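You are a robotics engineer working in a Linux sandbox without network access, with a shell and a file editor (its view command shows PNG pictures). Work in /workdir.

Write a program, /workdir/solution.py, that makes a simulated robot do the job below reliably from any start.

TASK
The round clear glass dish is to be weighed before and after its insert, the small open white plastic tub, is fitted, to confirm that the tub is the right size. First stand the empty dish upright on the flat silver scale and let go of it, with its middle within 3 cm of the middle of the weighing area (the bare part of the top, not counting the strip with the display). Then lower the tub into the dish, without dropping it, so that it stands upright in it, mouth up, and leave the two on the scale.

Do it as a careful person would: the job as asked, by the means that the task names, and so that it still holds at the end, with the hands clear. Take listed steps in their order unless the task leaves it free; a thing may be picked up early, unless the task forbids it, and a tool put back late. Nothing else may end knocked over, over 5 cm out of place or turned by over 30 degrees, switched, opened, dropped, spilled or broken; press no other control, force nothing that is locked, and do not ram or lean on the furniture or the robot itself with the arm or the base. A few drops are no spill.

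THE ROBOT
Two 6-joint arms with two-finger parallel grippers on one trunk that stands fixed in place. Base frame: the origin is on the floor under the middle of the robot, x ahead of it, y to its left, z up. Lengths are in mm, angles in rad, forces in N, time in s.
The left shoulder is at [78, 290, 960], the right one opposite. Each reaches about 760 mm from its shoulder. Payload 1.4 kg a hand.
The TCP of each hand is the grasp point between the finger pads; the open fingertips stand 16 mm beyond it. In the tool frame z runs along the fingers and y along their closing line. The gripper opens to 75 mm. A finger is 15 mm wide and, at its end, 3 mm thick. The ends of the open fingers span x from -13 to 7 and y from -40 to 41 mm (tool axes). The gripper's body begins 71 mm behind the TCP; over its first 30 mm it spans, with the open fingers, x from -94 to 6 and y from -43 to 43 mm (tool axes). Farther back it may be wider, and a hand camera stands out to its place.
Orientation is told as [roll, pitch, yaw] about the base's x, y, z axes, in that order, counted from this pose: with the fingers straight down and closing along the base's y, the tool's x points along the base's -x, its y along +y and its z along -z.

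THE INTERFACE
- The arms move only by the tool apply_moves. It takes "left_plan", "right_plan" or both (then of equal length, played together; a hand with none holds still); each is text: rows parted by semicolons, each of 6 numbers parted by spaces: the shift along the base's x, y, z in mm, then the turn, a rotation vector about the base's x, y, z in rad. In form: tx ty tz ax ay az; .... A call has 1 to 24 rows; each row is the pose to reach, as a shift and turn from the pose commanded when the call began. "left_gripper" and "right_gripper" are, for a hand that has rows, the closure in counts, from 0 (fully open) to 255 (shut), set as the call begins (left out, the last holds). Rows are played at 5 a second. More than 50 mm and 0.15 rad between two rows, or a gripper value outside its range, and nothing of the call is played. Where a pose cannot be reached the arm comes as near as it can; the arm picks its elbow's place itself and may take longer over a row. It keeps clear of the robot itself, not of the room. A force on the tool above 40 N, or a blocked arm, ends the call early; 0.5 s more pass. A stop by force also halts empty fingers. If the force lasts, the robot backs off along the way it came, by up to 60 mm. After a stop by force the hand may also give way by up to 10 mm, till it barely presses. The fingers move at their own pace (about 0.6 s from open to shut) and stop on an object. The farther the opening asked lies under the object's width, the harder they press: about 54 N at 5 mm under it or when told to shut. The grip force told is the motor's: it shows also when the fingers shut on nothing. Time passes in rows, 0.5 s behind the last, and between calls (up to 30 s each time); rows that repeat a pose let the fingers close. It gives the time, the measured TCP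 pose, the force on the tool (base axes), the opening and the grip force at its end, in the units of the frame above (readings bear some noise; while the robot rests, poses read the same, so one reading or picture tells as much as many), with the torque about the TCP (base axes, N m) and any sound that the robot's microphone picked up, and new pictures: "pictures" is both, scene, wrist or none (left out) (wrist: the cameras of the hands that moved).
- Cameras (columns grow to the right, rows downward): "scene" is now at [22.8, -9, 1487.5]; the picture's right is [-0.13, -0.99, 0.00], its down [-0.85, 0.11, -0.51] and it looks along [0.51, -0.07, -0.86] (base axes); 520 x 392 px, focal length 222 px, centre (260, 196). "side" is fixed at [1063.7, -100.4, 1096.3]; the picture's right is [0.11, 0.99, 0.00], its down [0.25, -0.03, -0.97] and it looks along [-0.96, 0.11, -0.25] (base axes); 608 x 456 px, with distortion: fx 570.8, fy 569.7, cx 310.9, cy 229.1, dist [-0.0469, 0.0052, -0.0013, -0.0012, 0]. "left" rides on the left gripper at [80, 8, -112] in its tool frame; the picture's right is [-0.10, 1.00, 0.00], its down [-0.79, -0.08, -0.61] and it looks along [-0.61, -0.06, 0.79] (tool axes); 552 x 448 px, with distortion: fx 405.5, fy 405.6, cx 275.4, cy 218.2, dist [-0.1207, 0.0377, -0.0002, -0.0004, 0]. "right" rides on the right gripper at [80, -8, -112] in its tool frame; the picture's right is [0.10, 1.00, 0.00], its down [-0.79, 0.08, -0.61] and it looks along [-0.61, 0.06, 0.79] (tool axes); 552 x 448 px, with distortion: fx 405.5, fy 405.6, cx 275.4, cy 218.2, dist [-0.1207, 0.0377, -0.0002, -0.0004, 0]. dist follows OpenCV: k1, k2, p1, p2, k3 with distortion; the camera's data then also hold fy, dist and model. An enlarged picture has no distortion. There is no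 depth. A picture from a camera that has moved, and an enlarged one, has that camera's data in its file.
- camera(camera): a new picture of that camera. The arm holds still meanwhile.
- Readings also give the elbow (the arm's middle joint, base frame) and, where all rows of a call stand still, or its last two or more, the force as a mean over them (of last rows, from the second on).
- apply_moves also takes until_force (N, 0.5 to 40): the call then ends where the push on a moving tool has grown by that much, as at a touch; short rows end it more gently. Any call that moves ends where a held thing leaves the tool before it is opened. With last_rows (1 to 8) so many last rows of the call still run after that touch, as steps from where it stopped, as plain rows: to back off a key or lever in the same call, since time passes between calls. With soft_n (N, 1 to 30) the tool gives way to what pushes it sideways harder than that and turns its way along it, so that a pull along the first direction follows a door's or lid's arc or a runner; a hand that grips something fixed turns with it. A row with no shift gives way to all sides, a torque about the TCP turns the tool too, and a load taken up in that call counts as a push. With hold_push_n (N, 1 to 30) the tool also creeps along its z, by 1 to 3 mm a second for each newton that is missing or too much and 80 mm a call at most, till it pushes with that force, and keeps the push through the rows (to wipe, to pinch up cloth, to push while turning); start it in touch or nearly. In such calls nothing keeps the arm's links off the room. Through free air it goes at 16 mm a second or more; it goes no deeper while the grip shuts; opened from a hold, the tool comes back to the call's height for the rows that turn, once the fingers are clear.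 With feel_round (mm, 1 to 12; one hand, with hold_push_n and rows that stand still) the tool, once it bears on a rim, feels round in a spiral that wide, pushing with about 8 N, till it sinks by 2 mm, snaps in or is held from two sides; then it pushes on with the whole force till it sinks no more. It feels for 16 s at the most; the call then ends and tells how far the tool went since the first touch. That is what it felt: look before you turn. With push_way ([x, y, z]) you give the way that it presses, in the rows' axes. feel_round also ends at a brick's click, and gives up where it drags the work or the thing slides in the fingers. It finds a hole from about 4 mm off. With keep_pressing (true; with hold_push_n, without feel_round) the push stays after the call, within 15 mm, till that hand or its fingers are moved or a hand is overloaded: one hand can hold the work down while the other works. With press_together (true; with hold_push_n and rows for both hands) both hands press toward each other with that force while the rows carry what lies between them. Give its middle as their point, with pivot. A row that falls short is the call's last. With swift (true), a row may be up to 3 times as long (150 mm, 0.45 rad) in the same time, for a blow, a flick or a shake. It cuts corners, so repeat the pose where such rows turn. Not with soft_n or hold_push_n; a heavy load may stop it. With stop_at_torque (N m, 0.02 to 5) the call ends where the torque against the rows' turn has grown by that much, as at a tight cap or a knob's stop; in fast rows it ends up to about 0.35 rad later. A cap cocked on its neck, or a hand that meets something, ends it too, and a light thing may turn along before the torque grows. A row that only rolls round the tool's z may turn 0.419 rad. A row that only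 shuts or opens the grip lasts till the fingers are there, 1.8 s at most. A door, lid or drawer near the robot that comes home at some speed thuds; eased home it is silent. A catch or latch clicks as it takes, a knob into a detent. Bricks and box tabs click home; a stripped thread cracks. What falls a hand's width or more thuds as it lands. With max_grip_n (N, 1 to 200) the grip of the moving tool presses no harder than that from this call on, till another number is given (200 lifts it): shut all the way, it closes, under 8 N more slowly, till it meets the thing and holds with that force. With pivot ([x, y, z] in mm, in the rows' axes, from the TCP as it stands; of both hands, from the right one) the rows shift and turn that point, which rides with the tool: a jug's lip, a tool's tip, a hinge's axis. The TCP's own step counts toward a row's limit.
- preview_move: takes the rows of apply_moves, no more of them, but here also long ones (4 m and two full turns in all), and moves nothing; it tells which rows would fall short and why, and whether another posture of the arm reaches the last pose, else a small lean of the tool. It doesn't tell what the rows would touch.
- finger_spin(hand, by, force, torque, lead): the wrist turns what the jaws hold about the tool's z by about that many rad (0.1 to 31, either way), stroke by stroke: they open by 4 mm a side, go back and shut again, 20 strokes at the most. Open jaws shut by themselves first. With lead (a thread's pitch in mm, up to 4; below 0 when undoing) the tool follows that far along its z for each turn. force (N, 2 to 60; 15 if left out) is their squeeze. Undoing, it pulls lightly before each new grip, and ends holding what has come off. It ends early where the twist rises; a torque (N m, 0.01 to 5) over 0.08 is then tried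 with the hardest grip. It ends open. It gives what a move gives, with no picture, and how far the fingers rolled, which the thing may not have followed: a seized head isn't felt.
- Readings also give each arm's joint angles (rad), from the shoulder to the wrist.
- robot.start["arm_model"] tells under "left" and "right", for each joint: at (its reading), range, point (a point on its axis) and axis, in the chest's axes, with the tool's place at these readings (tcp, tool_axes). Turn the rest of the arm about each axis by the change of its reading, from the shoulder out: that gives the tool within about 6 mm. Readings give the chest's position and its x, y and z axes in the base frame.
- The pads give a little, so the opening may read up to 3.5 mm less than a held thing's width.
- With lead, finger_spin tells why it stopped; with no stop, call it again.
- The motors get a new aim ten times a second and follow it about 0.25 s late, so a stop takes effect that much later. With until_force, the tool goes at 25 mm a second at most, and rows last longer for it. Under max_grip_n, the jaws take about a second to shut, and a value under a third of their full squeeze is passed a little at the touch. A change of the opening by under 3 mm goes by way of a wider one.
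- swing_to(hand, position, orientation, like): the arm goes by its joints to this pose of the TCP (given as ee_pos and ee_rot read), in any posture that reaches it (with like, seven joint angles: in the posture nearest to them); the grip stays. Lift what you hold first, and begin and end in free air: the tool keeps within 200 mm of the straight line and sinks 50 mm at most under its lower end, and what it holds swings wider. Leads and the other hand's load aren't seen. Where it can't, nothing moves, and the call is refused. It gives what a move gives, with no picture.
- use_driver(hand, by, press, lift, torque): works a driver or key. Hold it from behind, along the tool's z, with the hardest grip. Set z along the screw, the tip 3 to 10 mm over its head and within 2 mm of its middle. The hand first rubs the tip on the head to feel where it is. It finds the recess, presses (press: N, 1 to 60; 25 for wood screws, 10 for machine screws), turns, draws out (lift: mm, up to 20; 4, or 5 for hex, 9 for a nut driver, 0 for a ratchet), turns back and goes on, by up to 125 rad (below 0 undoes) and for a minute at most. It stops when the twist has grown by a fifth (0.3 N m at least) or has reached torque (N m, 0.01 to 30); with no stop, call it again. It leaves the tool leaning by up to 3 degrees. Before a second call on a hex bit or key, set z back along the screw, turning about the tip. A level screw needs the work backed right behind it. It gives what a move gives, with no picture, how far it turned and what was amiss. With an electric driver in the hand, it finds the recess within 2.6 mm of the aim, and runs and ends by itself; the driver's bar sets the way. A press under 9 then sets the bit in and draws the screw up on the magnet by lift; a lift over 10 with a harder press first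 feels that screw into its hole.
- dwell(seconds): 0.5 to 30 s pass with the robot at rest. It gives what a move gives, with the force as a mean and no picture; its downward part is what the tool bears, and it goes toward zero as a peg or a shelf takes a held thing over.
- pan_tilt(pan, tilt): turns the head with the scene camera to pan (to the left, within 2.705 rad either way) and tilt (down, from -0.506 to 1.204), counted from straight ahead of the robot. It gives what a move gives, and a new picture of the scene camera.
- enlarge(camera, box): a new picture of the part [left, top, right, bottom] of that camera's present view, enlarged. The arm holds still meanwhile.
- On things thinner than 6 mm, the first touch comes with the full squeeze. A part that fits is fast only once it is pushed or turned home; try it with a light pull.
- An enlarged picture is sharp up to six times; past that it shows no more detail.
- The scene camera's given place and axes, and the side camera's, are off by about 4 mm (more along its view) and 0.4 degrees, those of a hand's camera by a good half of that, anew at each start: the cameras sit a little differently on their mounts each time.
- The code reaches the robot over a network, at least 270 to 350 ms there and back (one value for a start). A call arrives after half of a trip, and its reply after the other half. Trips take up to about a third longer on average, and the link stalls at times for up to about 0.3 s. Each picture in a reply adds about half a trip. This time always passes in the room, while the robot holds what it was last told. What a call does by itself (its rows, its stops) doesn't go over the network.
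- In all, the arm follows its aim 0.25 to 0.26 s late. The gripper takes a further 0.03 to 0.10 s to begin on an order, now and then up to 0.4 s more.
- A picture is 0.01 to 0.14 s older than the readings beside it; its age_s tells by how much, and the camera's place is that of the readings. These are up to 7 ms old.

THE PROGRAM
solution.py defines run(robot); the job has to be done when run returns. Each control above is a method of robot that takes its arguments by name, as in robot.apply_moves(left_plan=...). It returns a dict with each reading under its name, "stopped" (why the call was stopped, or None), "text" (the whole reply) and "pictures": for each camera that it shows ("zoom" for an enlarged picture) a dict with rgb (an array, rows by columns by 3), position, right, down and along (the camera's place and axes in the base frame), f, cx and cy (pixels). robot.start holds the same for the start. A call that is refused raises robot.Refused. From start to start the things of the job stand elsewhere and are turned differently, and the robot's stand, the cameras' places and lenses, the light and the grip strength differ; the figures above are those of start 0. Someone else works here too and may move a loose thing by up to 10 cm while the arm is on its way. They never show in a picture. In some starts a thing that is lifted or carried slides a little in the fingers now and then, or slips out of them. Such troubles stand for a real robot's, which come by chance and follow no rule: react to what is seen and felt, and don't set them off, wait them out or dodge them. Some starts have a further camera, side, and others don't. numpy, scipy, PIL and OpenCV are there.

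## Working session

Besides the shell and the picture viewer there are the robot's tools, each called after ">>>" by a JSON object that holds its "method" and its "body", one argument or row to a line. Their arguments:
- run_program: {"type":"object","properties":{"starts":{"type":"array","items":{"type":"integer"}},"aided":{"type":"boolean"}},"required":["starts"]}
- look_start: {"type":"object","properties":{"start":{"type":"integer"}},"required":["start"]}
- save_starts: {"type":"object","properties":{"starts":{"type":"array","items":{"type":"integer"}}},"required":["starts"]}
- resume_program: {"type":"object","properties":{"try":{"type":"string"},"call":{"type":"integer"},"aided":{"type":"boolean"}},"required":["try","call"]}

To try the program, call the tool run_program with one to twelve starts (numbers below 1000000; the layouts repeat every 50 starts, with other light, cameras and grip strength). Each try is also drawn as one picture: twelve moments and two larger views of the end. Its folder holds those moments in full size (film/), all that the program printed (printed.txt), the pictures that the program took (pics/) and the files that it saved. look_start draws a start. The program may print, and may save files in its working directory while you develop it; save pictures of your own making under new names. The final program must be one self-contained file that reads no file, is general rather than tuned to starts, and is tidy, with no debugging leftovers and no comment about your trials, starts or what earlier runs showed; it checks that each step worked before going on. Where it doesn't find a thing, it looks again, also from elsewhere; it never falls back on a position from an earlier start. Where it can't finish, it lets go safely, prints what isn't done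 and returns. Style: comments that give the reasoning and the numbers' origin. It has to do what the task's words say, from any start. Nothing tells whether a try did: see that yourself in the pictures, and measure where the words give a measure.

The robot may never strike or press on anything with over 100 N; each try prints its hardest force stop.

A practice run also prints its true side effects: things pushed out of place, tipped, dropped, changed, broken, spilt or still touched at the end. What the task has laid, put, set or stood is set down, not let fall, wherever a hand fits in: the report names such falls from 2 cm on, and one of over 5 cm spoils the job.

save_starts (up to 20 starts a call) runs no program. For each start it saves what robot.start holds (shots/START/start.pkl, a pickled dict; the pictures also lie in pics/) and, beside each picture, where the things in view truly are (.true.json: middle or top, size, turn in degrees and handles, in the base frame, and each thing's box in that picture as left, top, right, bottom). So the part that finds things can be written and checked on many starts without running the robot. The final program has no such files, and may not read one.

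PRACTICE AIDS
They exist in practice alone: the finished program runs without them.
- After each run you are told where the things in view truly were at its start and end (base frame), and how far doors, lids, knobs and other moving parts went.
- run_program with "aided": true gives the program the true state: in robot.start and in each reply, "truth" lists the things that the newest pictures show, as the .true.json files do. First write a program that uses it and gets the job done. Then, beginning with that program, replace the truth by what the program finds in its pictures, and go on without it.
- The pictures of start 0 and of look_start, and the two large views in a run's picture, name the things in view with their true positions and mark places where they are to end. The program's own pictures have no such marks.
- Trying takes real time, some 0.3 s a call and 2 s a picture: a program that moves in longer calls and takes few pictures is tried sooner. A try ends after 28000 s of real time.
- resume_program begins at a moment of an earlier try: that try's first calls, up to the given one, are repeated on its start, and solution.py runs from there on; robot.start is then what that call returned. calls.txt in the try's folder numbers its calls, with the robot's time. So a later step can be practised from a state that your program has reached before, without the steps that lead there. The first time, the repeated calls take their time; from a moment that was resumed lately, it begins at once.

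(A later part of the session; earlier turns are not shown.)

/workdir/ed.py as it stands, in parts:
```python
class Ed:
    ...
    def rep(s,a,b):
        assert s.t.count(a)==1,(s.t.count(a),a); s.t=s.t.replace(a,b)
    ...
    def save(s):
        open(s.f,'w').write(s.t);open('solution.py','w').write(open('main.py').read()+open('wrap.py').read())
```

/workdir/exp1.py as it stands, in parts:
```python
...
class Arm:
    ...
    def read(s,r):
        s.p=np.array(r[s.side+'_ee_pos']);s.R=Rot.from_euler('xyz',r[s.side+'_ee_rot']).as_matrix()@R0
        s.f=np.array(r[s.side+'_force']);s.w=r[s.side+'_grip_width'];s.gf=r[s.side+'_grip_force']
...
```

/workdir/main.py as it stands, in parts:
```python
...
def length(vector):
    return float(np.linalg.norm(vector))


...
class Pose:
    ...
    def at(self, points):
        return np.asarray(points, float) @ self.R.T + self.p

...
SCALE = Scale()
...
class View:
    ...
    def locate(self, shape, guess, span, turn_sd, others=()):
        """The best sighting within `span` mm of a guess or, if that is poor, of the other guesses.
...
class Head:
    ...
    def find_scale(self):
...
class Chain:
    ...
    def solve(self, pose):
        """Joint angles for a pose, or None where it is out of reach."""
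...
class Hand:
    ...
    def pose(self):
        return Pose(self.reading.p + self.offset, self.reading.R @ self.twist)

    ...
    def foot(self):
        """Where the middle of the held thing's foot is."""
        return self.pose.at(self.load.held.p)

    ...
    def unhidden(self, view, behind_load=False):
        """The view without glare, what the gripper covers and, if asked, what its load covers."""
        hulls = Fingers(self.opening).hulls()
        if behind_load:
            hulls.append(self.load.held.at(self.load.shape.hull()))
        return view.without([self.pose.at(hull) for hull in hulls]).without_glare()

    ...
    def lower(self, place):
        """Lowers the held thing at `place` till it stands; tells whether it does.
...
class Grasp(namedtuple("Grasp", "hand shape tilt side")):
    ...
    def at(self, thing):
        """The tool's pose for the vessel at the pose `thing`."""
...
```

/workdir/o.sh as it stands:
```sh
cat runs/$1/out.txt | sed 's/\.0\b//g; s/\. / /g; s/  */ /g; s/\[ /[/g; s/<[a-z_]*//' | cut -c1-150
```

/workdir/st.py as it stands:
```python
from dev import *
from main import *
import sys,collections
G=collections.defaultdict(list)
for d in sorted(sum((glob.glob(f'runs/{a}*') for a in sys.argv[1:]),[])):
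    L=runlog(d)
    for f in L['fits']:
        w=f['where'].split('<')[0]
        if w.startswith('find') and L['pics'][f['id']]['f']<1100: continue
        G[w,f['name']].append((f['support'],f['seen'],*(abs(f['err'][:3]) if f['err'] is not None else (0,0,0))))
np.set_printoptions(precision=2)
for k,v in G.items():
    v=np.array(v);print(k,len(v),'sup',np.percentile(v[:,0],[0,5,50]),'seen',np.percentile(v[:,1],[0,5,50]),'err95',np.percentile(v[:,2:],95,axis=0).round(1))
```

```bash
cd /workdir && cat ed.py && sh o.sh 011_start110 | head -80
```

```text
class Ed:
    def __init__(s,f='main.py'): s.f=f;s.t=open(f).read()
    def rep(s,a,b):
        assert s.t.count(a)==1,(s.t.count(a),a); s.t=s.t.replace(a,b)
    def span(s,a,b,new):
        assert s.t.count(a)==1,(s.t.count(a),a)
        i=s.t.index(a);j=s.t.index(b,i+1) if b else len(s.t);s.t=s.t[:i]+new+s.t[j:]
    def save(s):
        open(s.f,'w').write(s.t);open('solution.py','w').write(open('main.py').read()+open('wrap.py').read())
c1 r park x1 [260 -330 999.] miss [1.2 -1.5 1.4] w 75 F 0.4 [354 25 771]/0 [552 17 771]/0
c2 l park x1 [260 330 999.] miss [-2.3 2 0 ] w 74.8 F 1.1 [354 25 771]/0 [552 17 771]/0
 p4 confirm tub [556.9 21 745.3] lean 0.1 sup 0.96 seen 1.00 err [3.2 1.8 -0.6] 0
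 p4 HEAD tub [556.9 21 745.3] lean 0 sup 0.96 err [3.2 1.8 -0.6] 0
 p6 confirm dish [354.8 29 748.1] lean 0.9 sup 0.98 seen 1.00 err [-0.6 2.4 1.1] 0
 p6 HEAD dish [355.1 29 748.1] lean 0 sup 0.98 err [-0.6 2.4 1.1] 0
GRASP right dish 15 -1 34
c11 r hover x2 [292 -209 934.] miss [0 0.1 0.6] w 75 F -1.5 [354 25 771]/0 [552 17 771]/0
 p7 learn_mount fingers [-1.8 0.1 -0.4] lean 0 sup 1.00 seen 1.00 
 p7 sight_scale scale [422.2 -141.2 772.7] lean 2.3 sup 0.99 seen 0.88 err [-0.1 17 8.5 1.3 -1.9 4.7] 
 p7 sight_scale scale [422.2 -141.2 772.7] lean 2.3 sup 0.99 seen 0.88 err [0 0 -0 0 -0 0.] 
c13 r pick x1 [354 -28 875.] miss [1.3 0.2 0.9] w 35.2 F -1.1 [354 25 771]/0 [552 17 771]/0
 p8 resight dish [356.4 30.5 751.7] lean 0.3 sup 0.98 seen 0.96 err [0.6 4 4.7] 0
c15 r pick x1 [371 -9 838.] miss [1.8 1.5 2.2] w 35.2 F -0.3 [354 25 771]/0 [552 17 771]/0
 p9 resight dish [356.1 31 751.6] lean 0.2 sup 0.98 seen 0.95 err [0.4 4.4 4.6] 0
c19 r pick x3 [379 1 816.] miss [1.3 0.6 1 ] w 35.2 F 0.3 [354 25 771]/0 [552 17 771]/0
 p10 resight dish [356.4 30.5 751.3] lean 0.2 sup 0.98 seen 0.94 err [0.7 4 4.3] 0
c21 r pick x1 [380 2 788.] miss [-0.4 -0 -0.2] w 35.2 F 0.1 [354 25 771]/0 [552 17 771]/0
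 p11 resight dish [356.7 30.9 751.1] lean 0.3 sup 0.96 seen 0.90 err [0.9 4.3 4.1] 0
c23 r GRIP (0,) 3.6 27.2 [355 24 772]/2 [552 17 771]/0
c24 r pick x1 [381 2 801.] miss [-0.2 0.4 -3.7] w 3.6 F -1.7 [355 24 782]/2 [552 17 771]/0
 p12 check_load dish [356.7 30.6 760.4] lean 2 sup 0.95 seen 0.70 err [0.6 4.7 2.4] 2
c27 r bring x2 [380 4 818.] miss [0.3 -1.4 -2.5] w 3.6 F -1.7 [355 23 799]/1 [552 17 771]/0
c29 r bring x2 [448 -193 818.] miss [-1 0.1 -0.1] w 3.6 F -0.2 [435 -157 803]/0 [552 17 771]/0
 p13 check_load dish [439.4 -158.1 779.5] lean 0.6 sup 0.94 seen 0.68 err [2 -2.8 0.6] 0
 p13 resight_scale scale [426.6 -160.2 764.2] lean 0.1 sup 0.99 seen 0.20 err [4.4 -2 -0.1 -0.1 -0.1 -0.2] 
c32 r bring x2 [448 -193 806.] miss [0.1 0.2 1.4] w 3.6 F -0.7 [441 -159 793]/1 [552 17 771]/0
 p14 check_load dish [440.9 -157.7 769.5] lean 0.3 sup 0.96 seen 0.69 err [-2.4 -0.6 0.5] 1
c34 r bring x1 [448 -193 798.] miss [1.7 0.1 5.8] w 3.6 F -0.2 [443 -158 790]/1 [552 17 771]/0
c35 r GRIP (18.6,) 19.2 0 [444 -158 789]/0 [552 17 771]/0
c36 r let_go x1 [449 -192 830.] miss [0.9 1.7 0.6] w 19.2 F -1.2 [444 -158 789]/0 [552 17 771]/0
 p15 resight dish [443.3 -156.5 765.4] lean 0.5 sup 0.93 seen 0.86 err [-3 -0.2 0.5] 0
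c38 r park x1 [450 -191 875.] miss [2.1 1.8 1.6] w 19.2 F -1.3 [444 -158 789]/0 [552 17 771]/0
c39 r park x1 [414 -199 955.] miss [2.9 1 1 ] w 19.2 F 1 [444 -158 789]/0 [552 17 771]/0
c40 r park x1 [260 -330 999.] miss [0.4 2 0.6] w 74.9 F -2.2 [444 -158 789]/0 [552 17 771]/0
 p20 confirm tub [555.5 20.8 747 ] lean 0.2 sup 0.95 seen 1.00 err [1.8 1.6 1.1] 0
 p20 HEAD tub [555.6 20.8 747 ] lean 0 sup 0.95 err [1.8 1.6 1.1] 0
 p22 confirm dish [444.2 -154.9 768.2] lean 0.9 sup 0.97 seen 1.00 err [-1.8 1.1 3.3] 0
 p22 HEAD dish [444.5 -155 768.2] lean 0 sup 0.97 err [-1.8 1.1 3.3] 0
GRASP right tub 30 -1 24
c48 r hover x1 [292 -209 934.] miss [0.6 0.3 0.1] w 74.9 F -2.8 [444 -158 789]/0 [552 17 771]/0
 p23 learn_mount fingers [-1.6 0.1 -0.6] lean 0 sup 1.00 seen 1.00 
 p23 sight_scale scale [419.4 -156.8 761.4] lean 0.2 sup 0.99 seen 0.90 err [-2.9 1.4 -2.8 0.1 -0.2 0 ] 
 p23 sight_scale scale [419.4 -156.8 761.4] lean 0.2 sup 0.99 seen 0.90 err [0 -0 -0 0 -0 0.] 
c50 r pick x1 [512 -39 875.] miss [1.4 -0.1 3 ] w 24.1 F 0.1 [444 -158 789]/0 [552 17 771]/0
 p24 resight tub [555.3 21.4 752.8] lean 0.6 sup 0.97 seen 1.00 err [1.6 2.3 6.9] 0
c52 r pick x1 [545 -16 841.] miss [2.1 -1.9 4 ] w 24.1 F -0.6 [444 -158 789]/0 [552 17 771]/0
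 p25 resight tub [554.9 21.1 753.9] lean 0.2 sup 0.98 seen 1.00 err [1.1 2 8 ] 0
c55 r pick x2 [563 -5 820.] miss [-0.6 -1.2 1.4] w 24.1 F -1.2 [444 -158 789]/0 [552 17 771]/0
 p26 resight tub [555.1 21.1 754.2] lean 0.4 sup 0.98 seen 0.94 err [1.2 1.9 8.3] 0
c57 r pick x1 [566 -3 793.] miss [-0.8 -1.2 0.1] w 24.1 F -0.9 [444 -158 789]/0 [552 17 771]/0
 p27 resight tub [555.3 21.6 754.6] lean 0.4 sup 0.98 seen 0.83 err [1.5 2.5 8.7] 0
c59 r GRIP (0,) 4.7 28.9 [444 -158 789]/0 [553 15 772]/1
c60 r pick x1 [565 -4 800.] miss [-2.5 -1.5 -5.9] w 4.7 F -0.6 [444 -158 789]/0 [550 14 781]/2
 p28 check_load tub [552.8 19.2 756.7] lean 1.6 sup 0.99 seen 0.68 err [1.6 2.8 0.8] 2
c65 r bring x4 [561 -5 822.] miss [-2.2 -1.1 -3.5] w 4.7 F -1.8 [444 -158 789]/0 [547 13 805]/0
c67 r bring x2 [493 -112 822.] miss [-0.5 0 -0.8] w 4.7 F -0.8 [444 -158 789]/0 [483 -89 809]/1
 p29 check_load tub [487.4 -86.5 782.7] lean 0.2 sup 0.98 seen 0.68 err [2.2 0.5 -1.2] 1
c69 r bring x1 [493 -111 854.] miss [-0.7 0.3 -0.6] w 4.7 F -1.3 [444 -158 789]/0 [482 -89 841]/1
c70 r bring x1 [448 -180 854.] miss [-0.6 0.4 0.7] w 4.7 F 0.5 [444 -158 789]/0 [439 -156 843]/1
 p30 check_load tub [443.8 -154.3 816.7] lean 0.4 sup 0.97 seen 0.68 err [2.4 -0.3 -1.2] 1
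 p30 resight_scale scale [424.2 -159.8 763.2] lean 0.2 sup 0.99 seen 0.21 err [1.8 -1.6 -1 -0.2 0.1 0 ] 
 p30 resight dish [444.9 -156.1 764.8] lean 0.4 sup 0.93 seen 0.56 err [-1.3 0.1 -0.1] 0
c72 r bring x1 [448 -179 845.] miss [0.5 0.8 0.8] w 4.7 F 0 [444 -158 789]/0 [443 -155 834]/1
 p31 check_load tub [445.5 -152.9 808.2] lean 0.4 sup 0.98 seen 0.68 err [0.2 0.1 -0.7] 1
 p31 resight dish [445.2 -156.8 764.6] lean 0.5 sup 0.94 seen 0.63 err [-1.1 -0.5 -0.3] 0
c75 r bring x2 [449 -180 825.] miss [1.7 0.1 0.8] w 4.7 F -1 [444 -158 789]/0 [445 -157 813]/1
 p32 check_load tub [447.1 -152.4 787.3] lean 0.8 sup 0.98 seen 0.68 err [-0.2 2.4 -0.6] 1
 p32 resight dish [445.7 -155.5 764.4] lean 0.5 sup 0.96 seen 0.66 err [-0.8 0.7 -0.5] 0
c77 r bring x1 [449 -179 811.] miss [0.4 0.3 -0.3] w 4.7 F -1.2 [444 -158 789]/0 [444 -157 798]/1
 p33 check_load tub [445.7 -152.9 772.2] lean 0.1 sup 0.96 seen 0.68 err [-0.6 2.2 -0.7] 1
c79 r bring x1 [449 -178 803.] miss [2.6 0 3.4] w 4.7 F -0.5 [446 -157 789]/0 [447 -156 794]/1
c80 r GRIP (9.7,) 9.6 0 [448 -162 789]/0 [448 -158 793]/0
c81 r let_go x1 [452 -178 835.] miss [2.6 0.6 1.8] w 9.6 F 1.2 [448 -162 789]/0 [447 -158 793]/0
 p34 resight tub [449.3 -156 768.1] lean 0.4 sup 0.96 seen 0.96 err [-0.1 0.3 0.3] 0
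c83 r park x1 [455 -177 882.] miss [2.6 0.2 3.1] w 9.6 F 0.5 [448 -162 789]/0 [447 -158 793]/0
c84 r park x1 [420 -189 963.] miss [2.8 1.6 2.2] w 9.6 F -1.1 [448 -162 789]/0 [447 -158 793]/0
c85 r park x1 [260 -330 999.] miss [1.3 1.1 3.8] w 74.5 F 0.3 [448 -162 789]/0 [447 -158 793]/0
 p39 confirm tub [452 -156.9 765.9] lean 0.5 sup 0.97 seen 1.00 err [2.6 -0.7 -2 ] 0
 p39 HEAD tub [451.9 -156.8 765.9] lean 0 sup 0.97 err [2.6 -0.7 -2 ] 0
```

```bash
cd /workdir && python3 st.py 011 | head -60; cat wrap.py | head -150
```

```text
('find_scale', 'scale') 76 sup [0.68 0.68 0.88] seen [1. 1. 1.] err95 [2.1 0.3 2.9]
('confirm', 'tub') 38 sup [0.94 0.95 0.98] seen [1. 1. 1.] err95 [3.4 2.1 1.9]
('confirm', 'dish') 38 sup [0.95 0.95 0.97] seen [0.99 1.   1.  ] err95 [2.2 2.3 3.8]
('learn_mount', 'fingers') 26 sup [0.98 1.   1.  ] seen [1. 1. 1.] err95 [0. 0. 0.]
('sight_scale', 'scale') 52 sup [0.99 0.99 0.99] seen [0.61 0.74 0.88] err95 [ 7.3 16.1 20. ]
('resight', 'dish') 100 sup [0.24 0.9  0.95] seen [0.41 0.59 0.9 ] err95 [4.5 8.4 9. ]
('find_by_head', 'tub') 138 sup [0.38 0.49 0.62] seen [0.89 1.   1.  ] err95 [124.6 115.2   5.1]
('check_load', 'dish') 36 sup [0.9  0.91 0.94] seen [0.63 0.63 0.69] err95 [3.8 5.5 4.8]
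('resight_scale', 'scale') 24 sup [0.92 0.93 0.99] seen [0.18 0.19 0.21] err95 [4.1 3.4 5.6]
('resight', 'tub') 60 sup [0.92 0.93 0.97] seen [0.82 0.83 0.94] err95 [5.8 6.9 8.4]
('check_load', 'tub') 72 sup [0.94 0.95 0.98] seen [0.64 0.65 0.67] err95 [3.9 4.5 2.5]
('find_by_head', 'dish') 132 sup [0.43 0.48 0.63] seen [0.83 1.   1.  ] err95 [120.2  58.4   2.9]


# ======== development wrapper
import pickle as _pk, sys as _sys, traceback as _tb
_L={'pics':[],'fits':[],'calls':[]};_T={};_J=[]
np.set_printoptions(precision=1,suppress=True,linewidth=250)
def _say(*a):
    with open('out.txt','a') as f: print(*a,file=f)
def _tr(n):
    t=_T.get(n); return '' if not t else '%s/%d'%(np.array(t['centre']).astype(int),t['tilt'])
def _where():
    f=_sys._getframe(2);o=[]
    while f:
        if isinstance(f.f_locals.get('self'),(Job,Head,Hand)) and f.f_code.co_name[0]!='<' and f.f_code.co_name!='work': o.append(f.f_code.co_name)
        f=f.f_back
    return '<'.join(o[:2])
class _Proxy:
    def __init__(s,r):
        s._r=r;s.start=r.start;s.Refused=r.Refused
        for t in r.start.get('truth') or []: _T[t['name']]=t
    def __getattr__(s,n):
        def call(**k):
            import time;t0=time.time();r=getattr(s._r,n)(**k);r['wall']=(t0,time.time())
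            for t in r.get('truth') or []: _T[t['name']]=t
            for c,p in r.get('pictures',{}).items():
                p['id']=len(_L['pics'])
                _L['pics'].append(dict(p,rgb=cv2.imencode('.png',p['rgb'])[1],cam=c,truth={n:_T.get(n) for n in('rinsing dish','red lidded tub','parts scale')}))
            _L['calls'].append((n,k,{a:b for a,b in r.items() if a not in('pictures','truth')}))
            if r.get('stopped') or 'sound' in r['text'] or 'heard' in r['text']: _say('!!',len(_L['calls']),r.get('stopped'),[l for l in r['text'].split('\n') if not l.startswith(('left','right','chest','head'))])
            return r
        return call
def _patch(c,n):
    def d(g):
        o=getattr(c,n);setattr(c,n,lambda *a,**k:g(o,*a,**k))
    return d
@_patch(View,'__init__')
def _(o,s,p,*a): o(s,p,*a);s.id=p.get('id',-1)
@_patch(Job,'__init__')
def _(o,s,*a): o(s,*a);_J.append(s)
@_patch(Retry,'__init__')
def _(o,s,*a): o(s,*a);_say('!! RETRY',len(_L['calls']),*a)
_D=[0]
def _seen(o,s,shape,pose,*a,**k):
    _D[0]+=1
    try: r=o(s,shape,pose,*a,**k)
    finally: _D[0]-=1
    if _D[0]: return r
    name=getattr(shape,'name','fingers');w=_where();err=None;j=_J[0]
    t=_T.get({'dish':'rinsing dish','tub':'red lidded tub'}.get(name))
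    P=r.pose
    if w.startswith('check_load'): P=[h for h in j.hands if h.load][0].pose*P
    if t and j.scale is not None and 'parts scale' in _T: err=j.scale.inverse().at(P.at(shape.middle))-(np.array(t['centre'])-_T['parts scale']['centre']-[0,0,9.3])
    if name=='scale': err=np.r_[r.pose.p-pose.p,np.degrees(turn_vector(r.pose.R@pose.R.T))]
    _L['fits'].append(dict(id=s.id,name=name,where=w,fn=o.__name__,guess=(pose.p,pose.R),pose=(r.pose.p,r.pose.R),cam=(s.camera.p,s.camera.R),open=cv2.imencode('.png',s.open)[1],support=r.support,seen=r.seen,err=err,call=len(_L['calls']),scale=j.scale and (j.scale.p,j.scale.R)))
    if not w.startswith('find_'): _say('   p%d'%s.id,w,name,P.p,'lean %.1f sup %.2f seen %.2f'%(P.lean(),r.support,r.seen),'' if err is None else 'err %s'%err,t['tilt'] if t else '')
    return r
_patch(View,'fit')(_seen);_patch(View,'locate')(_seen)
@_patch(Hand,'move')
def _(o,s,t,*a,**k):
    n=len(_L['calls']);r=o(s,t,*a,**k)
    _say('c%d'%len(_L['calls']),s.side[0],_where(),'x%d'%(len(_L['calls'])-n),t.p.round(),'miss',s.pose.p-t.p,'w',s.opening,'F',_L['calls'][-1][2][s.side+'_force'][2],_tr('rinsing dish'),_tr('red lidded tub'));return r
@_patch(Hand,'grip')
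def _(o,s,*a,**k):
    r=o(s,*a,**k);_say('c%d'%len(_L['calls']),s.side[0],'GRIP',a,s.opening,_L['calls'][-1][2][s.side+'_grip_force'],_tr('rinsing dish'),_tr('red lidded tub'));return r
#INJECT
_PLAN={}
#ENDPLAN
_F={}
def _fault(*k):
    if 'plan' not in _F:
        c=_T['red lidded tub']['centre'] if 'red lidded tub' in _T else None
        if c is None: return None
        _F['plan']=list(_PLAN.get((int(c[0]),int(c[1])),[]))
    p=_F['plan']
    if p and p[0][:len(k)]==k: _say('!! INJECT',p[0]);return p.pop(0)
def _drop(h):
    h.play([h.command]*2+[h.command.shifted(UP*22)]*3,12);h.grip(0);raise Retry('injected drop')
@_patch(Job,'carry')
def _(o,s,h,place):
    n=h.load.shape.name
    f=_fault('drop',n)
    if f: _drop(h)
    f=_fault('edge',n)
    if f:
        w=np.linspace(h.foot,place,300);d=(abs(s.scale.inverse().at(w)[:,:2])-(110,85)).max(1)
        o(s,h,w[np.argmin(abs(d-f[2]))]);_drop(h)
    f=_fault('stop',n)
    if f:
        o(s,h,(h.foot+place)/2);h.play([h.command.shifted(UP*5*k) for k in range(1,9)],until_force=0.5)
    f=_fault('slide',n)
    if f:
        p0=h.pose;h.lower(h.load.origin);h.grip(14);h.move(h.pose.turned(turn(h.pose.R[:,1]*f[3]),(0,0,8)).shifted(UP*f[2]),speed=30,within=1.5);h.grip(0);h.move(h.pose.shifted(UP*30));h.move(p0.shifted(UP*20))
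    if n=='tub' and apart(place,s.where[DISH].p)<5:
        f=_fault('rim',n)
        if f: o(s,h,place+(0,f[2],0));_drop(h)
        f=_fault('back',n)
        if f: o(s,h,place);raise Retry('injected')
    return o(s,h,place)
@_patch(Job,'set_down')
def _(o,s,h,place):
    f=_fault('off',h.load.shape.name)
    if f: place=place+(f[2],f[3],0);s.carry(h,place)
    return o(s,h,place)
@_patch(Job,'find_by_head')
def _(o,s,sh):
    r=None if _fault('blind',sh.name) else o(s,sh)
    t=_T.get({'dish':'rinsing dish','tub':'red lidded tub'}[sh.name])
    _say('   p%d HEAD'%(len(_L['pics'])-1),sh.name,*((r.p,'lean %.0f sup %.2f'%(r.lean(),_L['fits'][-1]['support']),'err',_L['fits'][-1]['err'],t and t['tilt']) if r else ('!! none',)));return r
@_patch(Job,'choose')
def _(o,s,sh,end):
    g=o(s,sh,end);f=_fault('tilt',sh.name)
    if f: g=g._replace(tilt=np.radians(f[2]))
    _say('GRASP',g.hand.side,sh.name,round(np.degrees(g.tilt)),g.side,round(g.opening));return g
_run=run
def run(robot):
    try: _run(_Proxy(robot))
    except Exception: _say(_tb.format_exc());raise
    finally: _pk.dump(_L,open('log.pkl','wb'))
```

```bash
cd /workdir && cp main.py main_before_tidy.py && cat > tidy.py <<'EOF'
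from ed import Ed
e=Ed()
e.rep('''            weighted = slope.T * weight
            change += np.linalg.solve(weighted @ slope + np.diag(freedom ** -2.0), weighted @ miss - change / freedom ** 2)
''','''            weighted = slope.T * weight
            change += np.linalg.solve(weighted @ slope + np.diag(stiffness), weighted @ miss - stiffness * change)
''')
e.rep('''        freedom = np.r_[np.broadcast_to(shift_sd, 3), np.radians(np.broadcast_to(turn_sd, 3))] + 1e-6
''','''        freedom = np.r_[np.broadcast_to(shift_sd, 3), np.radians(np.broadcast_to(turn_sd, 3))]
        stiffness = (freedom + 1e-6) ** -2.0
''')
e.rep('''# support: the share of the visible outline that lies on edges; seen: the share that is visible.
''','''# support: the share of the visible outline that lies on edges; seen: the share that is visible.
# The right thing in plain view gets a support over 0.9, another round thing up to 0.85. So a search
# asks for more than that, and a second look at a thing whose place is known can do with less.
''')
e.rep('''        if shape.clear:
            return -0.6 <''','''        if shape.clear:    # logarithms: it may halve the light, but adds a fifth at most and hardly tints it
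            return -0.6 <''')
e.rep('''    for below in (0.15, 0.25, 0.08):
''','''    for below in (0.15, 0.25, 0.08):    # how much less yellow depends on the light
''')
e.rep('''        mask = cv2.morphologyEx(mask, cv2.MORPH_OPEN,''','''        # Whatever is under 110 mm wide is some other thing.
        mask = cv2.morphologyEx(mask, cv2.MORPH_OPEN,''')
e.rep('''            if 1.1 < max(w, h) / max(min(w, h), 1) < 1.5:
''','''            if 1.1 < max(w, h) / max(min(w, h), 1) < 1.5:    # the scale's sides are as 1.3 to 1
''')
e.rep('''    def find_scale(self):
''','''    def find_scale(self):
        """Looks down at the table ahead, then to either side, farther off and nearer."""
''')
e.rep('''        # Come in along the camera's line of sight and look again at each stage: the thing may be moved.
''','''        # Come in on a slant, 0.26 rad flatter than the fingers, which keeps the thing in the picture ahead
        # of them. The last 25 mm go straight down its wall. Look again at each stage: it may be moved.
''')
e.rep('''        if length(grasp.at(thing).p - hand.pose.p) > 7:
''','''        if length(grasp.at(thing).p - hand.pose.p) > 7:    # half a finger's width
''')
e.rep('''        rough = hand.unhidden(view).locate(SCALE, self.scale, (50, 50, 40), 5)
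''','''        # Readings that are a centimetre and 6 degrees off shift the scale by up to 50 mm from here.
        rough = hand.unhidden(view).locate(SCALE, self.scale, (50, 50, 40), 5)
''')
e.rep('''        if not hand.lower(place) or hand.foot[2] > place[2] + 9:
''','''        # If it stops more than twice the hand's error too high, it sits on something else.
        if not hand.lower(place) or hand.foot[2] > place[2] + 9:
''')
e.save()
EOF
python3 tidy.py && cp main.py solution.py && awk 'length>120{print FILENAME": "FNR}' solution.py; python3 - <<'EOF'
import ast,collections,re
src=open('/workdir/solution.py').read()
t=ast.parse(src)
names=set()
for n in ast.walk(t):
    if isinstance(n,(ast.FunctionDef,ast.ClassDef)): names.add(n.name)
    if isinstance(n,ast.Name) and isinstance(n.ctx,ast.Store): names.add(n.id)
    if isinstance(n,ast.Attribute) and isinstance(n.ctx,ast.Store): names.add(n.attr)
    if isinstance(n,ast.arg): names.add(n.arg)
loads=collections.Counter()
for n in ast.walk(t):
    if isinstance(n,ast.Name) and isinstance(n.ctx,ast.Load): loads[n.id]+=1
    if isinstance(n,ast.Attribute) and isinstance(n.ctx,ast.Load): loads[n.attr]+=1
print('unused:',[n for n in names if not loads[n]])
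# per-function unused locals
for f in ast.walk(t):
    if isinstance(f,ast.FunctionDef):
        st={n.id for n in ast.walk(f) if isinstance(n,ast.Name) and isinstance(n.ctx,ast.Store)}|{a.arg for a in f.args.args}
        ld={n.id for n in ast.walk(f) if isinstance(n,ast.Name) and isinstance(n.ctx,ast.Load)}
        u=st-ld-{'_','self'}
        if u: print(f.name,u)
EOF
grep -n -i -E "trial|start [0-9]|earlier run|debug|open\(|pickle|truth" solution.py; tail -3 solution.py
```

```text
unused: ['__mul__', '__init__', '_', 'run']
outline {'eye'}
outline {'eye'}
    with trouble_told(robot.Refused):
        job.withdraw()
    print(f"Not done: {job.undone()}.")
```

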